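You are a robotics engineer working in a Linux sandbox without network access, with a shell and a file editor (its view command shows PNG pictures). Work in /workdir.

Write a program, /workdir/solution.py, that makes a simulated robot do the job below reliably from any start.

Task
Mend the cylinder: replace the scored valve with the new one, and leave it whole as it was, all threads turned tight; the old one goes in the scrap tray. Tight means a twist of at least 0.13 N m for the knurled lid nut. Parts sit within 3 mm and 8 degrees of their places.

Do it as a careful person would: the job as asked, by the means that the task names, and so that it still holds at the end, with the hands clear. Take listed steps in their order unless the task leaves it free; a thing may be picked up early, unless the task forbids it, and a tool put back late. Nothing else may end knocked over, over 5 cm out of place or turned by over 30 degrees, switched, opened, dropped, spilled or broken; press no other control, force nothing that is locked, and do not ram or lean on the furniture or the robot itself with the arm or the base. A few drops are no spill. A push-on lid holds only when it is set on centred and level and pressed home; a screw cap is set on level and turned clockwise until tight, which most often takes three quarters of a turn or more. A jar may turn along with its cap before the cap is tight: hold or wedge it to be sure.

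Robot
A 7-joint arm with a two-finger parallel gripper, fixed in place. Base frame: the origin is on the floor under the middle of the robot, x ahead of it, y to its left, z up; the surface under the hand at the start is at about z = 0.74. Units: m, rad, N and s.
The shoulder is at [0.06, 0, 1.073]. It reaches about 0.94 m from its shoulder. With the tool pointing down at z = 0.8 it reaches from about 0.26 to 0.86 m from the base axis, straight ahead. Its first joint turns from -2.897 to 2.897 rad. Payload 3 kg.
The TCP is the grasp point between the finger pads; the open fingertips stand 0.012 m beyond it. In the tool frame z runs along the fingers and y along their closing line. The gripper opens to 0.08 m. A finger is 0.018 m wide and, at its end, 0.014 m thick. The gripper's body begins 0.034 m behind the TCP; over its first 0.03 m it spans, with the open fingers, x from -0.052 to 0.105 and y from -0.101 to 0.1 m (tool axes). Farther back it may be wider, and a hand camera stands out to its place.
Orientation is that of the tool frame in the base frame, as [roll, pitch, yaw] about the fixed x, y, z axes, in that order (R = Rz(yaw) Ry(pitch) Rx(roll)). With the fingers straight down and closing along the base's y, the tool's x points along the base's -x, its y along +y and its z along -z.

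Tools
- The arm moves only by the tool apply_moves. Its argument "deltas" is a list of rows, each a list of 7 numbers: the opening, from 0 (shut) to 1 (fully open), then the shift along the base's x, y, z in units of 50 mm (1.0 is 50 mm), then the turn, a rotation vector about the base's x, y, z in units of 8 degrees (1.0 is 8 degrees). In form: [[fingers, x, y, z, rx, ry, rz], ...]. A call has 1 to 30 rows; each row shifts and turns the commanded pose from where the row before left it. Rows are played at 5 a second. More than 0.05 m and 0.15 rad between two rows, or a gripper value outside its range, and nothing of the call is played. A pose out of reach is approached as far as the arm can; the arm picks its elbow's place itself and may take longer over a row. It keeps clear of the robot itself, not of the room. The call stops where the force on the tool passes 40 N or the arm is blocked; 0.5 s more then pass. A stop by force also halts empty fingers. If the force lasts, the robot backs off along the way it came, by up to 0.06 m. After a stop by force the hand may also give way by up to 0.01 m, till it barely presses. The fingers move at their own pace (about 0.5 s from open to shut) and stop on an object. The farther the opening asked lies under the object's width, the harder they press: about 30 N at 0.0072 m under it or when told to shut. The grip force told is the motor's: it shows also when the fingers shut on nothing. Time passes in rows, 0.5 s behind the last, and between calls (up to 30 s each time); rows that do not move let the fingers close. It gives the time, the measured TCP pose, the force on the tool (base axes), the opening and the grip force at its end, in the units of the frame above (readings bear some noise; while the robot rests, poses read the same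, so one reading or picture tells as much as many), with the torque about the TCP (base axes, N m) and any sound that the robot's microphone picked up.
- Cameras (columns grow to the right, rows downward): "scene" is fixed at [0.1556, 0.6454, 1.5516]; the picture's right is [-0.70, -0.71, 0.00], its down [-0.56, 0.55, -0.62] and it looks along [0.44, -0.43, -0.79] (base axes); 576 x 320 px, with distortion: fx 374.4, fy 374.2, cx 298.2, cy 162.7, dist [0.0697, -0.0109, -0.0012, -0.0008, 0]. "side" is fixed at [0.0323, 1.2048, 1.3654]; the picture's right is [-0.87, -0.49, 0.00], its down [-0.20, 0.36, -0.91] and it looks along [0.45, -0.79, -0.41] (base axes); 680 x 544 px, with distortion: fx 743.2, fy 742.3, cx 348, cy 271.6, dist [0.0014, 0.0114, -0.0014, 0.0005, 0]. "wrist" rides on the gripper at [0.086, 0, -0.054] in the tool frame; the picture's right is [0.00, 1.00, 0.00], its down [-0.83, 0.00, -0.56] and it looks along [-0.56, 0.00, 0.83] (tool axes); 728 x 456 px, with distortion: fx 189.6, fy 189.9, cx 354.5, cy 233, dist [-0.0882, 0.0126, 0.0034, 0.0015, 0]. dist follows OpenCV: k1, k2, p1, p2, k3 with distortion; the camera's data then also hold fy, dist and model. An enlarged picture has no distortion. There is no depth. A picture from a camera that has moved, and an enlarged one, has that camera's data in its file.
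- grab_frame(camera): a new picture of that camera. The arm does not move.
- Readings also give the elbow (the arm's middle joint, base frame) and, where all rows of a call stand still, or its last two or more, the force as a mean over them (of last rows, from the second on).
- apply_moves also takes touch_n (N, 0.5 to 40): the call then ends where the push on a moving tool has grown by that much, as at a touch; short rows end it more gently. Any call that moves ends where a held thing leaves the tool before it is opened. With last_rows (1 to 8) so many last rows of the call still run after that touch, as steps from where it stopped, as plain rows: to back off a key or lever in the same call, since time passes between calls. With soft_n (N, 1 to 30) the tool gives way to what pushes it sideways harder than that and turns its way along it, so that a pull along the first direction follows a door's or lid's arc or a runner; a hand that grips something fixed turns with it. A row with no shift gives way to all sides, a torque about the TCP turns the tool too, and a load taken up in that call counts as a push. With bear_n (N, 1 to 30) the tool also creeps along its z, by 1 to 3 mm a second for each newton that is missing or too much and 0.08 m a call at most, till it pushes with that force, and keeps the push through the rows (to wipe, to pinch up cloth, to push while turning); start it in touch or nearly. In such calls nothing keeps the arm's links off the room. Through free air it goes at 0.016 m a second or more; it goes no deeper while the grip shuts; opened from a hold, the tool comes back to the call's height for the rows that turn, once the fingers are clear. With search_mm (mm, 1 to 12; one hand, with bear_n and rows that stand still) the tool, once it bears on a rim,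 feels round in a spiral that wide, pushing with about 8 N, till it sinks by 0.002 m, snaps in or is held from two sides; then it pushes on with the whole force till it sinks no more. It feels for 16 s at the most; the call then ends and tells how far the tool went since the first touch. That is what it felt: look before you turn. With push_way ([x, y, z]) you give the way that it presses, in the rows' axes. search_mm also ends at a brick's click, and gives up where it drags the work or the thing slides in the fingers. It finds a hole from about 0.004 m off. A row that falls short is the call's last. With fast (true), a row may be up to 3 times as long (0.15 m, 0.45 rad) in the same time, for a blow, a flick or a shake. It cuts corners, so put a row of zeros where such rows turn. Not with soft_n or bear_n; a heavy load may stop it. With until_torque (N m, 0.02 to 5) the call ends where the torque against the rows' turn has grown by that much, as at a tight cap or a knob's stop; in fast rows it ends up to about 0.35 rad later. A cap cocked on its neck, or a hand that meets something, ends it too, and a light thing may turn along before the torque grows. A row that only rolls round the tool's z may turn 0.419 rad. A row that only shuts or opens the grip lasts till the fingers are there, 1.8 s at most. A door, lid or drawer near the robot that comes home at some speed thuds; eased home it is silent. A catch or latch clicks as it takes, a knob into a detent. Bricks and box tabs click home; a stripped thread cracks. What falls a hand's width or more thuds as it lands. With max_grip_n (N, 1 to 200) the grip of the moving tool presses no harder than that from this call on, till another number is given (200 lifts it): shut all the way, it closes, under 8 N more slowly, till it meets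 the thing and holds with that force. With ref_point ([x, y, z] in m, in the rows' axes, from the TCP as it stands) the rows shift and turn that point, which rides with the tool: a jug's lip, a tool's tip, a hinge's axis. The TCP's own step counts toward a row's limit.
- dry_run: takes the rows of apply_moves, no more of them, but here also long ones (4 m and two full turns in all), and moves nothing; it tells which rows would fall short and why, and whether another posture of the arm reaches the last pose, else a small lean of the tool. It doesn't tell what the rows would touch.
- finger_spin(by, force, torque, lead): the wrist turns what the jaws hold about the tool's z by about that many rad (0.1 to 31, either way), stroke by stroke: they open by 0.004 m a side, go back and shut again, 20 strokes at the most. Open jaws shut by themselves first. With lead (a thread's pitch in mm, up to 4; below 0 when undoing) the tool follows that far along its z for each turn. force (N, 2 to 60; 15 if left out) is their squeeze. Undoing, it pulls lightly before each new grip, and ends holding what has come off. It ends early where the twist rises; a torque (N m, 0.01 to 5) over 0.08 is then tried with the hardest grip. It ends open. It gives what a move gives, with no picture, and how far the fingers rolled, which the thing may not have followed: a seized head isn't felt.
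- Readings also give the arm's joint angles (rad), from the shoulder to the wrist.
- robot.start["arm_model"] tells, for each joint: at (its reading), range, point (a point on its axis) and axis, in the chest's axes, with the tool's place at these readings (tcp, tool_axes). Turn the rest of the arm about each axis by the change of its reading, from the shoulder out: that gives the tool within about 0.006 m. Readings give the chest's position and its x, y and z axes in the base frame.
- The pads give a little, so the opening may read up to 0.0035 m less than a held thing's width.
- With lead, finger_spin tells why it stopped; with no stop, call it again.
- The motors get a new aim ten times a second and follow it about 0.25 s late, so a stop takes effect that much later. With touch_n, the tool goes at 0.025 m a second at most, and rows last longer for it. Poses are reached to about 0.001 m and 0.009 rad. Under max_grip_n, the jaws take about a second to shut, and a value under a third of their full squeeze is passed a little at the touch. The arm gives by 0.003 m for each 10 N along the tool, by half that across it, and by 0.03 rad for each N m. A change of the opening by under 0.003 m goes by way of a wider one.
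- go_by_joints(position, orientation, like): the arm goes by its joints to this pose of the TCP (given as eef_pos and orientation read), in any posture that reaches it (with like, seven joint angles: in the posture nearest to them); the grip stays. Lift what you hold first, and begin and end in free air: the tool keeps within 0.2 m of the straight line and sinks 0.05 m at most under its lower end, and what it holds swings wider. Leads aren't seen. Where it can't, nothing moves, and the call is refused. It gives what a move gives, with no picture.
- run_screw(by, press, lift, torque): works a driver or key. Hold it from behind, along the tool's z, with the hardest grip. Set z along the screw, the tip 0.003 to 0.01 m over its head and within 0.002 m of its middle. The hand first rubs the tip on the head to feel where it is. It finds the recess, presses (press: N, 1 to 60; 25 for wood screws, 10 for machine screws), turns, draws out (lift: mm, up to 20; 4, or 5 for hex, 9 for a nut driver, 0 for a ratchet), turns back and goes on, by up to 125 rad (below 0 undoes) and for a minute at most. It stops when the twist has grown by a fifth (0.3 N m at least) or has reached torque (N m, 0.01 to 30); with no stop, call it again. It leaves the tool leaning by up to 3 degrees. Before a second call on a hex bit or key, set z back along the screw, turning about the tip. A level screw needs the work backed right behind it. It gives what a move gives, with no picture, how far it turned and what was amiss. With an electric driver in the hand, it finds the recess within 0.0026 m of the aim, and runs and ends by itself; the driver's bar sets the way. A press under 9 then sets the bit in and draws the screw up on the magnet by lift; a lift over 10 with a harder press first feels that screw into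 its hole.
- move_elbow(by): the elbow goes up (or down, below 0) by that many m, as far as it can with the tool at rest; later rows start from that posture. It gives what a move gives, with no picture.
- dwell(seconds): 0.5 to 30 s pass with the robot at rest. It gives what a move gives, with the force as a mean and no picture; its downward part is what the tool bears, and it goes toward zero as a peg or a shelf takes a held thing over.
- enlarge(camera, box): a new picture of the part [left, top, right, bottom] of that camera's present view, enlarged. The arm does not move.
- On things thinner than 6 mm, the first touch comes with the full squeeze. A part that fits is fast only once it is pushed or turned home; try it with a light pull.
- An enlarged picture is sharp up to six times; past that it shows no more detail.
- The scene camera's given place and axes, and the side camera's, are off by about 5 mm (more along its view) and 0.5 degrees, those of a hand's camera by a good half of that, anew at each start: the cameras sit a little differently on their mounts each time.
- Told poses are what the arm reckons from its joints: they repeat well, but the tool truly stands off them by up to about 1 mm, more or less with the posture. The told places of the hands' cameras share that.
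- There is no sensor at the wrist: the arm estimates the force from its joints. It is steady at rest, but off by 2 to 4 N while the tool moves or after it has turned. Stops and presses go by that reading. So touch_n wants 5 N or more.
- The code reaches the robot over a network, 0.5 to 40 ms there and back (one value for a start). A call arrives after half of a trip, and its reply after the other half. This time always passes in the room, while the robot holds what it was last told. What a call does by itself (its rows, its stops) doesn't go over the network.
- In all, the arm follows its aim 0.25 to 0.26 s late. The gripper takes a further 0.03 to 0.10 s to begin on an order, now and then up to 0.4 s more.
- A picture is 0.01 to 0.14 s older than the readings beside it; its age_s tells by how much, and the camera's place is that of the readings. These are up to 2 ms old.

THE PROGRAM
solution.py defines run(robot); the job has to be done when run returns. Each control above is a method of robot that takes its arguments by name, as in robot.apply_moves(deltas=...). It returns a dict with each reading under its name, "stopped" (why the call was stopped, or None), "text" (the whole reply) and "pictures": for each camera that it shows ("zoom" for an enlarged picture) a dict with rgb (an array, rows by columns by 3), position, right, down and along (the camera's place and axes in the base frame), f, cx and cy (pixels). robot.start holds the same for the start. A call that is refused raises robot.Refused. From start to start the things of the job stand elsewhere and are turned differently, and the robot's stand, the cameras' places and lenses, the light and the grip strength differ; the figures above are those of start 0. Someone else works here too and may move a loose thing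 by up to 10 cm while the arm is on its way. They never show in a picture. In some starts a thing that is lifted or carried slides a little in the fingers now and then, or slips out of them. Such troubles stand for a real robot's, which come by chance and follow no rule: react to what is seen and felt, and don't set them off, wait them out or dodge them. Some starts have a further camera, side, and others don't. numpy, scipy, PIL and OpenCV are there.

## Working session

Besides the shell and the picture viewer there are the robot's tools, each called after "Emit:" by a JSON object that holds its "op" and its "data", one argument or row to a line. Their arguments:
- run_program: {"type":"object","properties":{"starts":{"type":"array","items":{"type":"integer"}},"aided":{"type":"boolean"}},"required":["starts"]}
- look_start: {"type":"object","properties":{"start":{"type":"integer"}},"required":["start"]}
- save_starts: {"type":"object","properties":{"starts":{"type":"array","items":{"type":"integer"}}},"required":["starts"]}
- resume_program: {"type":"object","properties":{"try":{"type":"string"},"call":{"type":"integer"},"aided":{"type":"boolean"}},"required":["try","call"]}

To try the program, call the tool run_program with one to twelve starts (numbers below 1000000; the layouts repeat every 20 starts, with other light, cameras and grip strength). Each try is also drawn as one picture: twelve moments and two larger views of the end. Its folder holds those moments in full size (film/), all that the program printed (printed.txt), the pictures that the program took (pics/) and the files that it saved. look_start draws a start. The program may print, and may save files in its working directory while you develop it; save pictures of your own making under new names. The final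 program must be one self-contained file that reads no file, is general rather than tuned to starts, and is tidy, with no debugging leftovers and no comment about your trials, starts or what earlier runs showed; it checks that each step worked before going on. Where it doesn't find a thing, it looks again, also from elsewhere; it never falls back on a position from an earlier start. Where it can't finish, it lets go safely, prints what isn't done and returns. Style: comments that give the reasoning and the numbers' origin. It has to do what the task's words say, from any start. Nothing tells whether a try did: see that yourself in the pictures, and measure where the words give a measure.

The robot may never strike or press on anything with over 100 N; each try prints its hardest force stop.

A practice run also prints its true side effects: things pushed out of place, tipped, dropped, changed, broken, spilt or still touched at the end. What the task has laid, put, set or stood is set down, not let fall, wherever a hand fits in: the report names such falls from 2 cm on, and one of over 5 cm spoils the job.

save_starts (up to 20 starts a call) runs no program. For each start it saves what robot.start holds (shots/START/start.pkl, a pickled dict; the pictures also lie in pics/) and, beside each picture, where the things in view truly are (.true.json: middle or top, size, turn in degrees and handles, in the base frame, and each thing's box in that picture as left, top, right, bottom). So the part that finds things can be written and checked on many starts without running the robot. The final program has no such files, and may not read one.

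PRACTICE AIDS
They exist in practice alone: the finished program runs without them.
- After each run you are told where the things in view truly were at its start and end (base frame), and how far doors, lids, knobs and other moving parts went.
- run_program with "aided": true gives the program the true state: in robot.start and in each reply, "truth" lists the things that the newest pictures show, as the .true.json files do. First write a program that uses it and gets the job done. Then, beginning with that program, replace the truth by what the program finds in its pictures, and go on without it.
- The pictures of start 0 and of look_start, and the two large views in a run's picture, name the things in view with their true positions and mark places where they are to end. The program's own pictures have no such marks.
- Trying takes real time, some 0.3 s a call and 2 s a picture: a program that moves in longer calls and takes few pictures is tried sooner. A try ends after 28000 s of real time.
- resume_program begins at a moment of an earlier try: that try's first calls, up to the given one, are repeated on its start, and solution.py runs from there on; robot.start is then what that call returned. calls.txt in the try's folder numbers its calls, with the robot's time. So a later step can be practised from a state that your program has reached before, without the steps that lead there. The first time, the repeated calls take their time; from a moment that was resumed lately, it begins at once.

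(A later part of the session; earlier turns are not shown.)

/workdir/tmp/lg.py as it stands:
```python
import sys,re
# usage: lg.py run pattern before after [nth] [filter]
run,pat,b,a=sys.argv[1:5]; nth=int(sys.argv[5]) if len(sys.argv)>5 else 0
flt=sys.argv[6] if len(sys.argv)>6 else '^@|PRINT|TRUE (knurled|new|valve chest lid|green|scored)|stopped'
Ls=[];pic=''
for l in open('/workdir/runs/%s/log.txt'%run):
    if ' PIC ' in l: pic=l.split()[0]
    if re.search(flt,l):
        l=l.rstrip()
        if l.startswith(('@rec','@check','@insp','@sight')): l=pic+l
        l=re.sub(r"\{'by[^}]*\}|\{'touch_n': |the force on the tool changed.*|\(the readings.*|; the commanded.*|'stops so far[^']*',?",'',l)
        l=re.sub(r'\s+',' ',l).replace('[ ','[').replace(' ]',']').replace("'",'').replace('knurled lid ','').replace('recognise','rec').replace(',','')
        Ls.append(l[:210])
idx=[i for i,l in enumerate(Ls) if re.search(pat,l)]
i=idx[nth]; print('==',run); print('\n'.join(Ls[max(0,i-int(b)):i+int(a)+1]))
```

```bash
cd /workdir; for s in 0 1 2 3 4 6 9 10 13 18 19; do echo "$s: $(grep -h '^@inspect' runs/013_start$s/log.txt | sed -E 's/@inspect (new )?//; s/\] \[.*/]/; s/ +/ /g; s/\[ /[/; s/ \]/]/' | tr '\n' ' ') R $(grep -h '^@resists' runs/013_start$s/log.txt | cut -c10- | tr '\n' ' ') S $(grep -h '^@sight_cyl' runs/013_start$s/log.txt | awk '{print $NF}' | tr '\n' ' ')"; done; grep -h '^@inspect new' runs/013_start19/log.txt; for s in 3 9 10 19; do grep -B1 'nut: it does not sit' runs/013_start$s/log.txt | head -1; done; python tmp/lg.py 013_start19 'nut: it does not sit' 12 30 0 '@res|@seat|@insp|PRINT|spin \{|TRUE knurled lid nut 0.69. -0.18. 0.83' | sed -E 's/F \[.*q7//; s/\[-?3\.1[^]]*\]//'
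```

```text
0: valve 0.89 [-0.5 0.1 1.] chest 0.88 [-0. -0.5 0.1] lid 0.95 [0.4 0. 0.4] nut 0.56 [0.5 0.5 0.9] nut 0.88 [0. 1. 0.1]  R 3 4  S 0.88 0.91 0.85 0.3 0.79 
1: valve 0.84 [-0.7 0.3 0.8] chest 0.79 [-0.2 0.3 0.4] lid 0.84 [-0.9 0.3 0.6] nut 0.83 [0.3 -0.1 0.1] nut 0.8 [1. 0. -0.2]  R 4 4  S 0.87 0.92 0.78 0.66 0.69 
2: valve 0.88 [-0.1 0.2 -0.4] chest 0.87 [0. -0.1 -0.2] lid 0.94 [-0.1 -0.3 0.1] nut 0.8 [0.3 -0. 0.2] nut 0.85 [1. -0.1 0.2]  R 3 3  S 0.86 0.79 0.84 0.72 0.77 
3: valve 0.89 [0.4 0.3 0.] chest 0.87 [0.2 -0.3 -0.4] lid 0.93 [-0.4 -0.3 0.1] nut 0.44 [-1.2 0.2 2.1] nut 0.82 [-0.5 1.2 0.1] nut 0.84 [1.2 0. -0.2]  R 3 3 2 3  S 0.94 0.89 0.82 0.65 0.71 0.77 
4: valve 0.91 [-0.1 0.3 0.4] chest 0.87 [-0.3 0.5 -0.2] lid 0.95 [-0.1 -0.2 0.] nut 0.84 [0.4 -0.4 0.] nut 0.84 [0.9 -0.5 -0.2]  R 3 4  S 0.83 0.84 0.66 0.7 0.57 
6: valve 0.87 [-0.1 0.1 -0.5] chest 0.81 [0.1 0.1 0.4] lid 0.85 [-0.5 0.1 0.6] nut 0.83 [0.2 -0.5 0.1]  R 1 4 2 1 1 2 1  S 0.86 0.86 0.71 0.77 0.8 0.39 0.4 0.39 
9: valve 0.93 [-0.5 0.3 0.3] chest 0.88 [-0.3 -0.5 -0.4] lid 0.93 [-0.3 0.1 0.] nut 0.83 [0.3 -0.3 0.3] nut 0.68 [0. 2. 1.4]  R 3 2 3  S 0.88 0.84 0.73 0.68 0.33 0.48 0.47 0.45 0.45 0.46 0.46 
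10: valve 0.88 [-0.4 0.2 1.] chest 0.86 [-0.1 -0.5 -0.2] lid 0.93 [0.5 -0.1 0.2] nut 0.84 [0.3 -0.2 0.1] nut 0.7 [-1. 2.2 1.7] nut 0.85 [-0. 0.7 0.2]  R 4 3 4  S 0.94 0.91 0.89 0.71 0.64 0.67 
13: valve 0.92 [-0.7 -0. 0.6] chest 0.95 [-0.5 0.4 -0.1] lid 0.95 [0.2 0.2 0.1] nut 0.75 [-0.7 0.2 0.2] nut 0.83 [0.5 0.2 -0.1]  R 4 4  S 0.92 0.91 0.68 0.4 0.73 
18: valve 0.91 [-0.3 -0.2 0.] chest 0.87 [-0. -0.2 -0.2] lid 0.92 [0.2 -0.4 0.2] nut 0.81 [0.2 -0. 0.4] nut 0.55 [-0.3 -0.3 0.6]  R 4 4  S 0.88 0.9 0.71 0.76 0.59 
19: valve 0.87 [-2. -0.2 0.9] valve 0.84 [-3.2 0.4 0.9] valve 0.85 [-2.9 0.5 1.1] valve 0.82 [-2.7 0.5 1.1] valve 0.58 [1.6 -0.1 1.3] chest 0.75 [-0.1 -0.3 0.5] lid 0.86 [-0.7 0.4 1.] nut 0.51 [-1.3 0.4 2.5] nut 0.72 [0.4 -0. -0.9] nut 0.77 [-0.3 0.2 0.3]  R 3 4 4  S 0.89 0.79 0.83 0.81 0.83 0.91 0.62 0.39 0.68 0.37 
@inspect new valve 0.87 [-2.  -0.2  0.9] [ 1.2  5.9 -0.7]
@inspect new valve 0.84 [-3.2  0.4  0.9] [ 1.4  5.7 -0.8]
@inspect new valve 0.85 [-2.9  0.5  1.1] [2.1 5.7 0.3]
@inspect new valve 0.82 [-2.7  0.5  1.1] [ 2.1  5.2 -0.8]
@inspect new valve 0.58 [ 1.6 -0.1  1.3] [1.  3.7 0.4]
@inspect nut 0.44 [-1.2  0.2  2.1] [1.  2.1 0. ]
@inspect nut 0.68 [0.  2.  1.4] [4.6 2.4 0.1]
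@inspect nut 0.7 [-1.   2.2  1.7] [ 2.6 -1.9 -0.1]
@inspect nut 0.51 [-1.3  0.4  2.5] [-2.  -5.6  0.1]
== 013_start19
#607 screw_on>tighten>spin t 1036.5 [697.5 -179.7 843.5]   0.117 [fingers rolled: 10.507 strokes: 5]
 TRUE nut 0.695 -0.181 0.835 -71.0 0
 TRUE nut 0.695 -0.181 0.835 -70.0 0
 TRUE nut 0.695 -0.181 0.835 -65.0 0
 TRUE nut 0.695 -0.181 0.835 -59.0 0
 TRUE nut 0.695 -0.181 0.835 -58.0 0
 TRUE nut 0.695 -0.181 0.835 -56.0 0
 TRUE nut 0.695 -0.181 0.835 -53.0 0
 TRUE nut 0.695 -0.181 0.835 -51.0 0
 TRUE nut 0.695 -0.181 0.835 -46.0 0
@resists 3
#641@inspect nut 0.51 [-1.3 0.4 2.5] [-2. -5.6 0.1]
PRINT The nut: it does not sit in its place.
#659 take>unscrew>spin t 1156.0 [696.7 -179.4 845.6]   -3.534 [fingers rolled: -15.359 strokes: 6]
 TRUE nut 0.695 -0.181 0.837 100.0 0
#660 take>unscrew>spin t 1198.7 [696.1 -179.6 852.6]   -3.386 [fingers rolled: -9.25 strokes: 4 stopped: it has come off its thread and is still held]
 TRUE nut 0.695 -0.181 0.838 119.0 0
@seat nut (0 0) [0.5 0.4 3.6] [0.2 0.1 0.1]
#684 screw_on>tighten>spin t 1286.6 [695.5 -180.1 842.9]   1.998 [fingers rolled: 19.024 strokes: 7]
 TRUE nut 0.695 -0.181 0.835 110.0 0
#685 screw_on>tighten>spin t 1334.5 [695.5 -180.8 841.5]   0.136 [fingers rolled: 10.507 strokes: 5]
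 TRUE nut 0.694 -0.181 0.834 90.0 0
 TRUE nut 0.694 -0.181 0.834 92.0 0
 TRUE nut 0.694 -0.181 0.834 93.0 0
 TRUE nut 0.694 -0.181 0.834 94.0 0
 TRUE nut 0.694 -0.181 0.834 95.0 0
 TRUE nut 0.694 -0.181 0.834 96.0 0
 TRUE nut 0.694 -0.181 0.834 95.0 0
 TRUE nut 0.694 -0.181 0.834 96.0 0
 TRUE nut 0.694 -0.181 0.834 95.0 0
 TRUE nut 0.694 -0.181 0.834 96.0 0
 TRUE nut 0.694 -0.181 0.834 95.0 0
 TRUE nut 0.694 -0.181 0.834 96.0 0
 TRUE nut 0.694 -0.181 0.834 97.0 0
 TRUE nut 0.694 -0.181 0.834 98.0 0
 TRUE nut 0.694 -0.181 0.834 95.0 0
 TRUE nut 0.694 -0.181 0.834 96.0 0
@resists 4
 TRUE nut 0.694 -0.181 0.834 98.0 0
#719@inspect nut 0.72 [0.4 -0. -0.9] [3.6 0.4 0.]
 TRUE nut 0.694 -0.181 0.834 99.0 0
 TRUE nut 0.694 -0.181 0.834 103.0 0
 TRUE nut 0.694 -0.181 0.834 104.0 0
```

```bash
cd /workdir && python tmp/lg.py 013_start19 'valve: it needs a new' 0 26 0 '@check|@sight|@seat|@insp|PRINT|seat>feel' | sed -E 's/F \[.*q7//; s/\[-?3\.1[^]]*\]//'; grep -n "TRUE new valve 0.70. -0.1.. 0.8[01]" runs/013_start19/log.txt | tr -s ' ' | cut -d' ' -f1,5- | tr '\n' '|';  grep -n "TRUE knurled lid nut 0.69. -0.18. 0.83" runs/013_start19/log.txt | tr -s ' ' | cut -d' ' -f1,8- | sed -n '1~4p' | tr '\n' '|'; grep -n "spin {" runs/013_start19/log.txt | cut -c1-50; grep "PIC.*inspect" runs/013_start19/log.txt | cut -d' ' -f1 | tr '\n' ' '
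```

```text
== 013_start19
PRINT The new valve: it needs a new grip before it can be fitted.
#206@check_hold new valve 0.96 [-1.2 0.9 8.8] [-0.3 -1.6 -0.7]
#211@check_hold new valve 0.95 [-0.7 0.1 9.] [-1. 1.2 0.1]
#213@sight_cylinder [707.3 -148. 802.3] [0. 0. 45.1] 0.89
#214 fit_on>seat>feel 10} t 514.5 [706.9 -148.4 824.6]   -0.972
#221@check_hold new valve 0.93 [-0.7 0.5 8.9] [-0.8 -1.2 -0.2]
#227 fit_on>seat>feel 6} t 524.7 [707.4 -149. 820.2]   -0.944 [stopped in row 5: 
#228 fit_on>seat>feel 10} t 525.9 [707.2 -149.3 824.7]   -0.944
#235@check_hold new valve 0.94 [-1.6 0.4 9.8] [-0.8 -1.5 -0.2]
#241 fit_on>seat>feel 6} t 536.2 [706. -149.7 820.2]   -0.934 [stopped in row 6: 
@seat new valve (0 0) [-0.8 -0.1 0.6] [0.1 -0. -0.4]
#251@inspect new valve 0.87 [-2. -0.2 0.9] [1.2 5.9 -0.7]
PRINT The new valve: it does not sit in its place.
#272@check_hold new valve 0.92 [-2.7 0.3 10.4] [-0.8 5. -0.8]
#275@check_hold new valve 0.95 [-2. 0.4 10.] [-0.8 5.3 -1.]
#277@sight_cylinder [707.1 -148.3 802.3] [0. 0. 44.9] 0.79
#278 fit_on>seat>feel 10} t 576.9 [706.2 -151.7 826.2]   -1.025
#283@check_hold new valve 0.94 [-2.7 0.1 10.] [-0.8 5.2 -0.7]
#289 fit_on>seat>feel 6} t 585.8 [703.8 -150.4 819.5]   -1.028 [stopped in row 5: 
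@seat new valve (0 0) [-0.2 0.8 0.] [0. -0. 0.2]
#299@inspect new valve 0.84 [-3.2 0.4 0.9] [1.4 5.7 -0.8]
PRINT The new valve: it does not sit in its place.
#320@check_hold new valve 0.92 [-3. -0. 9.5] [0.4 5.6 0.5]
#323@check_hold new valve 0.93 [-2.7 0. 9.6] [0.4 5.6 0.4]
#325@sight_cylinder [707.1 -148.2 802.3] [0. 0. 44.9] 0.83
#326 fit_on>seat>feel 10} t 627.3 [705.8 -150.8 825.8]   -1.052
#333@check_hold new valve 0.93  [0.6 5.6 0.6]
325: 0.706 -0.149 0.816 45.0 1|327: 0.707 -0.149 0.816 45.0 1|333: 0.707 -0.149 0.817 45.0 1|335: 0.706 -0.149 0.816 45.0 2|342: 0.706 -0.149 0.816 44.0 1|344: 0.706 -0.149 0.816 45.0 2|346: 0.706 -0.149 0.816 45.0 1|354: 0.706 -0.149 0.816 45.0 1|358: 0.707 -0.149 0.816 44.0 1|360: 0.706 -0.149 0.817 44.0 1|375: 0.705 -0.151 0.818 44.0 2|377: 0.705 -0.151 0.812 44.0 2|429: 0.706 -0.152 0.818 45.0 2|431: 0.705 -0.151 0.818 44.0 2|433: 0.704 -0.151 0.817 44.0 2|435: 0.704 -0.151 0.818 44.0 2|441: 0.704 -0.151 0.817 45.0 2|443: 0.704 -0.151 0.817 44.0 2|445: 0.704 -0.151 0.818 44.0 2|447: 0.703 -0.151 0.818 45.0 2|449: 0.703 -0.151 0.812 45.0 2|451: 0.704 -0.151 0.811 44.0 7|485: 0.704 -0.151 0.811 44.0 8|501: 0.705 -0.151 0.819 45.0 2|503: 0.704 -0.151 0.818 45.0 2|508: 0.703 -0.151 0.819 46.0 2|513: 0.704 -0.151 0.818 45.0 2|516: 0.704 -0.151 0.812 45.0 2|518: 0.704 -0.151 0.811 45.0 7|570: 0.705 -0.151 0.818 45.0 2|572: 0.704 -0.151 0.817 45.0 2|578: 0.704 -0.151 0.818 45.0 2|583: 0.704 -0.151 0.819 45.0 2|585: 0.704 -0.151 0.818 45.0 2|587: 0.704 -0.151 0.812 45.0 2|589: 0.704 -0.151 0.811 44.0 7|641: 0.704 -0.151 0.818 44.0 2|645: 0.704 -0.151 0.817 44.0 2|647: 0.704 -0.151 0.818 44.0 2|649: 0.705 -0.151 0.818 44.0 2|654: 0.704 -0.151 0.818 44.0 2|656: 0.704 -0.151 0.817 44.0 2|658: 0.704 -0.152 0.817 44.0 2|660: 0.703 -0.151 0.818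 44.0 2|662: 0.704 -0.152 0.818 45.0 2|664: 0.704 -0.152 0.812 45.0 2|666: 0.704 -0.152 0.811 46.0 8|789: 0.704 -0.151 0.811 46.0 6|792: 0.704 -0.151 0.811 46.0 5|867: 0.704 -0.152 0.812 46.0 1|870: 0.703 -0.151 0.812 46.0 1|875: 0.703 -0.151 0.812 45.0 1|943: 0.703 -0.151 0.812 44.0 1|947: 0.703 -0.151 0.812 44.0 0|950: 0.704 -0.151 0.812 45.0 1|961: 0.703 -0.151 0.812 43.0 1|966: 0.703 -0.152 0.812 40.0 0|972: 0.702 -0.152 0.812 41.0 0|983: 0.703 -0.152 0.812 40.0 1|987: 0.703 -0.151 0.812 39.0 0|992: 0.703 -0.152 0.812 39.0 1|998: 0.704 -0.152 0.812 40.0 0|1002: 0.704 -0.151 0.812 40.0 2|1008: 0.704 -0.151 0.812 40.0 1|1012: 0.703 -0.151 0.812 40.0 1|1015: 0.703 -0.151 0.812 40.0 0|1019: 0.703 -0.151 0.812 41.0 1|1023: 0.703 -0.151 0.812 41.0 0|1028: 0.703 -0.151 0.812 41.0 1|1032: 0.703 -0.151 0.812 41.0 0|1074: 0.702 -0.153 0.812 43.0 1|1078: 0.701 -0.153 0.812 42.0 1|1115: 0.702 -0.153 0.812 43.0 1|1120: 0.701 -0.153 0.812 43.0 1|1125: 0.701 -0.153 0.812 42.0 0|1129: 0.702 -0.153 0.812 42.0 1|1133: 0.702 -0.153 0.812 44.0 1|1138: 0.701 -0.153 0.812 42.0 1|1143: 0.702 -0.153 0.812 43.0 0|1146: 0.701 -0.153 0.812 42.0 1|1149: 0.702 -0.153 0.812 42.0 0|1154: 0.701 -0.153 0.812 43.0 0|1156: 0.702 -0.152 0.812 41.0 1|1159: 0.701 -0.153 0.812 43.0 1|1162: 0.701 -0.153 0.812 41.0 1|1164: 0.701 -0.154 0.812 42.0 1|1167: 0.702 -0.153 0.812 42.0 0|1169: 0.701 -0.153 0.812 42.0 1|1171: 0.701 -0.153 0.812 41.0 1|1174: 0.701 -0.153 0.812 43.0 0|1179: 0.701 -0.153 0.812 42.0 0|1181: 0.701 -0.154 0.812 43.0 0|1184: 0.702 -0.153 0.812 42.0 1|1190: 0.702 -0.153 0.812 42.0 2|1193: 0.702 -0.153 0.812 42.0 1|1199: 0.701 -0.154 0.812 42.0 1|1202: 0.701 -0.153 0.812 42.0 0|1205: 0.701 -0.154 0.812 42.0 1|1280: 0.701 -0.153 0.812 43.0 0|1283: 0.701 -0.154 0.812 42.0 1|1287: 0.702 -0.153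 0.812 41.0 0|1291: 0.702 -0.153 0.812 43.0 0|1296: 0.702 -0.153 0.812 41.0 1|1300: 0.702 -0.153 0.812 42.0 0|1305: 0.701 -0.154 0.812 42.0 1|1310: 0.702 -0.153 0.812 42.0 1|1320: 0.702 -0.153 0.812 43.0 1|1324: 0.702 -0.153 0.812 41.0 1|1328: 0.702 -0.153 0.812 42.0 0|1333: 0.701 -0.154 0.812 42.0 0|1336: 0.702 -0.153 0.812 41.0 1|1341: 0.702 -0.153 0.812 42.0 1|1346: 0.702 -0.153 0.812 41.0 0|1351: 0.702 -0.153 0.812 41.0 1|1376: 0.701 -0.153 0.812 41.0 0|1385: 0.702 -0.153 0.812 40.0 0|1389: 0.701 -0.152 0.812 43.0 1|1000: 0.835 -71.0 0|1016: 0.835 -58.0 0|1037: 0.835 -46.0 0|1141: 0.834 90.0 0|1157: 0.834 95.0 0|1175: 0.834 95.0 0|1191: 0.834 97.0 0|1207: 0.834 98.0 0|1307: 0.834 105.0 0|1334: 0.834 109.0 0|1354: 0.835 131.0 1|1391: 0.835 7.0 0|69:#52 take>unscrew>spin {'by': -31, 'force': 40, 
74:#53 take>unscrew>spin {'by': -31, 'force': 40, 
107:#74 take>unscrew>spin {'by': -31, 'force': 40,
111:#75 take>unscrew>spin {'by': -31, 'force': 40,
960:#606 screw_on>tighten>spin {'by': 29.530970943
965:#607 screw_on>tighten>spin {'by': 10.506970943
1073:#659 take>unscrew>spin {'by': -31, 'force': 4
1077:#660 take>unscrew>spin {'by': -31, 'force': 4
1132:#684 screw_on>tighten>spin {'by': 29.53097094
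1137:#685 screw_on>tighten>spin {'by': 10.50697094
1388:#788 screw_on>tighten>spin {'by': 29.53097094
1393:#789 screw_on>tighten>spin {'by': 10.68097094
#246 #251 #294 #299 #341 #346 #388 #393 #438 #443 #513 #518 #560 #565 #636 #641 #714 #719 #818 #823 
```

```bash
cd /workdir && wc -l src/* && cat src/a_geom.py src/b_shapes.py src/b_zparts.py
```

```text
   82 src/a_geom.py
   94 src/b_shapes.py
   79 src/b_zparts.py
  306 src/c_vision.py
  170 src/d_arm.py
  269 src/e_bench.py
  461 src/f_job.py
 1461 total
"""Replaces the scored slide valve of a model steam cylinder with the new one.

Nuts, lid and chest come off and are laid on bare bench; the old valve goes in the scrap
tray; the new valve, chest, lid and nuts go on, in the order of the instruction card.
The fits leave about 0.5 mm of play, so every pose comes from matching a part's edges in
enlarged wrist pictures: before it is gripped, in the hand, and again once it is let go.
"""
import functools
import itertools

import cv2
import numpy as np
from scipy import ndimage
from scipy.spatial.transform import Rotation

MM = 0.001
UP = np.array([0.0, 0.0, 1.0])


class Setback(Exception):
    """A step did not go as meant; it can be tried again after a fresh look."""


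class Failed(Exception):
    """Trying again has not helped, or cannot."""


# ---------------------------------------------------------------- poses (4 x 4)

def pose(at=(0, 0, 0), turn=(0, 0, 0)):
    T = np.eye(4)
    T[:3, :3] = cv2.Rodrigues(np.array(turn, float))[0]
    T[:3, 3] = at
    return T


def level(at, yaw):
    return pose(at, (0, 0, yaw))


def inv(T):
    return np.linalg.inv(T)


def apply(T, points):
    return np.asarray(points, float) @ T[:3, :3].T + T[:3, 3]


def shifted(T, by):
    return pose(by) @ T


def at_height(T, z):
    return shifted(T, UP * (z - T[2, 3]))


def yaw_of(T):
    return np.arctan2(T[1, 0], T[0, 0])


def lean_of(T):
    return np.arccos(np.clip(T[2, 2], -1, 1))


def aligned(T, like, symmetry):
    """T turned about its own z, in steps of symmetry, to face as like does."""
    yaw = yaw_of(inv(like) @ T)
    return T @ pose(turn=(0, 0, wrap(yaw, symmetry) - yaw))


def turn_between(A, B):
    """Rotation vector, in base axes, that takes A's axes to B's."""
    return Rotation.from_matrix(B[:3, :3] @ A[:3, :3].T).as_rotvec()


def wrap(angle, period=2 * np.pi):
    return (angle + period / 2) % period - period / 2


def norm(v):
    return np.linalg.norm(v, axis=-1)


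# ---------------------------------------------------------------- shapes

class Shape:
    """A thing's sharp edges, and the solids that can hide them. Built in mm, kept in m."""

    def __init__(self, size=(0, 0, 0), symmetry=np.pi, face=None):
        self.size = np.array(size) * MM
        self.radius = norm(self.size[:2]) / 2
        self.symmetry = symmetry        # the turn about z after which it looks the same
        self.face = face                # height of the face to search by, if not the top
        self.points, self.along = np.zeros((0, 3)), np.zeros((0, 3))
        self.boxes, self.rounds = [], []
        self.rests = [np.eye(4)]        # the ways it can come to lie

    def _add(self, points, along):
        self.points = np.vstack([self.points, points * MM])
        self.along = np.vstack([self.along, np.broadcast_to(along, points.shape)])
        return self

    def line(self, a, b):
        a, b = np.array(a, float), np.array(b, float)
        count = max(int(norm(b - a) / max(1.0, self.radius / MM / 35)), 2)
        return self._add(np.linspace(a, b, count + 2)[1:-1], (b - a) / norm(b - a))

    def rectangle(self, length, width, z, y=0.0, x=0.0):
        corners = [(x + sx * length / 2, y + sy * width / 2, z)
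                   for sx, sy in ((-1, -1), (1, -1), (1, 1), (-1, 1))]
        for k in range(4):
            self.line(corners[k - 1], corners[k])
        return self

    def circle(self, diameter, z, at=(0, 0)):
        a = np.linspace(0, 2 * np.pi, int(4 * diameter), endpoint=False)
        ring = np.column_stack([np.cos(a), np.sin(a), 0 * a])
        return self._add(ring * diameter / 2 + [*at, z], np.cross(UP, ring))

    def solid(self, low, high):
        self.boxes.append((np.minimum(low, high) * MM, np.maximum(low, high) * MM))
        return self

    def block(self, length, width, foot, top, y=0.0):
        self.rectangle(length, width, top, y).rectangle(length, width, foot, y)
        for x, side in itertools.product((-length / 2, length / 2), (y - width / 2, y + width / 2)):
            self.line((x, side, foot), (x, side, top))
        return self.solid((-length / 2, y - width / 2, foot), (length / 2, y + width / 2, top))

    def round(self, diameter, foot, top, at=(0, 0)):
        self.rounds.append((np.array(at) * MM, diameter / 2 * MM, foot * MM, top * MM))
        return self

    def outline(self, eye):
        """Edge points and directions seen from eye (own frame), round flanks included."""
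        points, along = [self.points], [self.along]
        for at, radius, foot, top in self.rounds:
            to_eye = eye[:2] - at
            spread = np.arccos(min(radius / (norm(to_eye) + 1e-9), 1.0))
            for a in np.arctan2(to_eye[1], to_eye[0]) + np.array([-spread, spread]):
                xy = at + radius * np.array([np.cos(a), np.sin(a)])
                points.append(np.linspace([*xy, foot], [*xy, top], int((top - foot) / MM))[1:-1])
                along.append(np.tile(UP, (len(points[-1]), 1)))
        points, along = np.vstack(points), np.vstack(along)
        sight = (eye - points) / norm(eye - points)[:, None]
        seen = ~self.hides(np.eye(4), points, eye) & (norm(np.cross(sight, along)) > 0.25)
        return points[seen], along[seen]

    def hides(self, T, points, eye):
        """Which points the solids, standing at T, hide from eye."""
        skin = 0.05 * MM                # an edge must not be hidden by its own solid
        p = apply(inv(T), points)
        ray = apply(inv(T), eye) - p + 1e-12
        hidden = np.zeros(p.shape[:-1], bool)
        for low, high in self.boxes:
            a, b = (low + skin - p) / ray, (high - skin - p) / ray
            hidden |= (np.maximum(np.minimum(a, b).max(-1), 0)
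                       < np.minimum(np.maximum(a, b).min(-1), 1))
        for at, radius, foot, top in self.rounds:
            q, d = p[..., :2] - at, ray[..., :2]
            nearest = -np.sum(q * d, -1) / norm(d) ** 2
            gap = norm(q + nearest[..., None] * d)
            half = np.sqrt(np.maximum((radius - skin) ** 2 - gap ** 2, 0)) / norm(d)
            a, b = (foot + skin - p[..., 2]) / ray[..., 2], (top - skin - p[..., 2]) / ray[..., 2]
            hidden |= (np.maximum(np.maximum(nearest - half, np.minimum(a, b)), 0)
                       < np.minimum(nearest + half, np.maximum(a, b)))
        return hidden

    def skin(self, spacing):
        """Points all over the boxes, at most about spacing (m) apart."""
        points = []
        for low, high in self.boxes:
            counts = np.clip((high - low) / spacing + 2, 2, 16).astype(int)
            grid = np.array(list(itertools.product(*map(np.linspace, low, high, counts))))
            points.append(grid[np.any((grid == low) | (grid == high), 1)])
        return np.vstack(points)


# Sizes in mm, measured on the parts. Each part's frame is at its middle with x along the
# cylinder's axis; the cylinder's own frame is at the middle of the face that the valve is on.
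STUDS = ((-29, -15), (29, 15))
PORT_FACE = 0.062               # above the bench
LID_TOP = 0.026                 # above the port face
STUD_TOP = 0.036


def nut_shape():
    """A knurled ring on a narrower collar; the knurl is taken at its mean diameter."""
    shape = Shape((19, 19, 13), symmetry=0.01).round(18.6, -3.62, 6.5).round(12.4, -6.5, -3.62)
    # After a fall it may lie on the rims of collar and ring, on its side, or on its top.
    shape.rests += [pose(turn=(0, lean, 0)) for lean in np.radians([48, 90, 180])]
    shape.circle(18.6, 6.5).circle(18.6, -3.62).circle(12.4, -6.5)
    return shape.circle(6.6, 6.5).circle(6.6, -6.5)


def lid_shape():
    shape = Shape((76, 54, 8)).block(76, 54, -4, 4).rectangle(32, 24, 4)
    for stud in STUDS:
        shape.circle(6.8, 4, stud)
    return shape


def chest_shape():
    shape = Shape((76, 54, 18)).block(76, 54, -9, 9).rectangle(40, 34, 9)
    for stud in STUDS:
        shape.circle(7, 9, stud)
    return shape


def valve_shape():
    """A base and two cheeks, with the chest's rod between them; drawn halfway up its bevels."""
    shape = Shape((24, 22, 15)).block(23.6, 21.7, -7.5, 0)
    shape.rests += [pose(turn=turn) for turn in np.radians([(90, 0, 0), (0, 90, 0), (180, 0, 0)])]
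    return shape.block(23.6, 7.5, 0, 7.5, -7.1).block(23.6, 7.5, 0, 7.5, 7.1)


def whole_shape():
    """What shows of the cylinder while it is together."""
    shape = Shape((76, 54, 39), face=LID_TOP).block(76, 54, 18, 26).rectangle(32, 24, 26)
    shape.solid((-38, -27, 0), (38, 27, 26)).rectangle(76, 54, 0)
    for stud in STUDS:
        shape.round(18.6, 28.9, 39, stud).circle(6.6, 39, stud)
    return shape


def body_shape():
    """The stripped cylinder: port face, three ports and studs; then what is under them."""
    shape = Shape((76, 54, 36), face=0).rectangle(76, 54, 0).rectangle(4.5, 14, 0)
    shape.rectangle(2.5, 14, 0, x=-7).rectangle(2.5, 14, 0, x=7)
    for stud in STUDS:
        shape.round(6, 0, 35, stud).circle(4, 36, stud)
    for side in (-1, 1):                            # the frame round the valve
        shape.solid((side * 12.6, -13.5, 0), (side * 14.5, 13.5, 2.5))
        shape.solid((-14.5, side * 11.6, 0), (14.5, side * 13.5, 2.5))
    for x, y, top in ((38, 27, 0), (42, 19, -5), (31, 28, -40), (75, 55, -46)):
        shape.solid((-x, -y, -62), (x, y, top))     # block, end covers, foot, base plate
    return shape.solid((-51, -5, -27), (0, 5, -17)).solid((-73, -2, -24), (0, 2, -20))  # its rod


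def tray_shape(length, width):
    """The frame is on the floor, which like the rim is 4 thick."""
    shape = Shape((length, width, 13)).rectangle(length, width, 9).rectangle(length, width, -4)
    shape.rectangle(length - 8, width - 8, 9)
    x, y = length / 2, width / 2
    for side in (-1, 1):
        shape.solid((side * x, -y, -4), (side * (x - 4), y, 9))
        shape.solid((-x, side * y, -4), (x, side * (y - 4), 9))
    return shape.solid((-x, -y, -4), (x, y, 0))


WHOLE, BODY = whole_shape(), body_shape()
SCRAP_TRAY, PARTS_TRAY = tray_shape(130, 110), tray_shape(240, 230)
BENCH = Shape().solid((-2000, -2000, -1000), (2000, 2000, 0))
CARD = Shape().solid((-215, -150, -100), (215, 0, 300))     # A3; the frame is at its foot
CARD_LEAN = np.radians(26)
```

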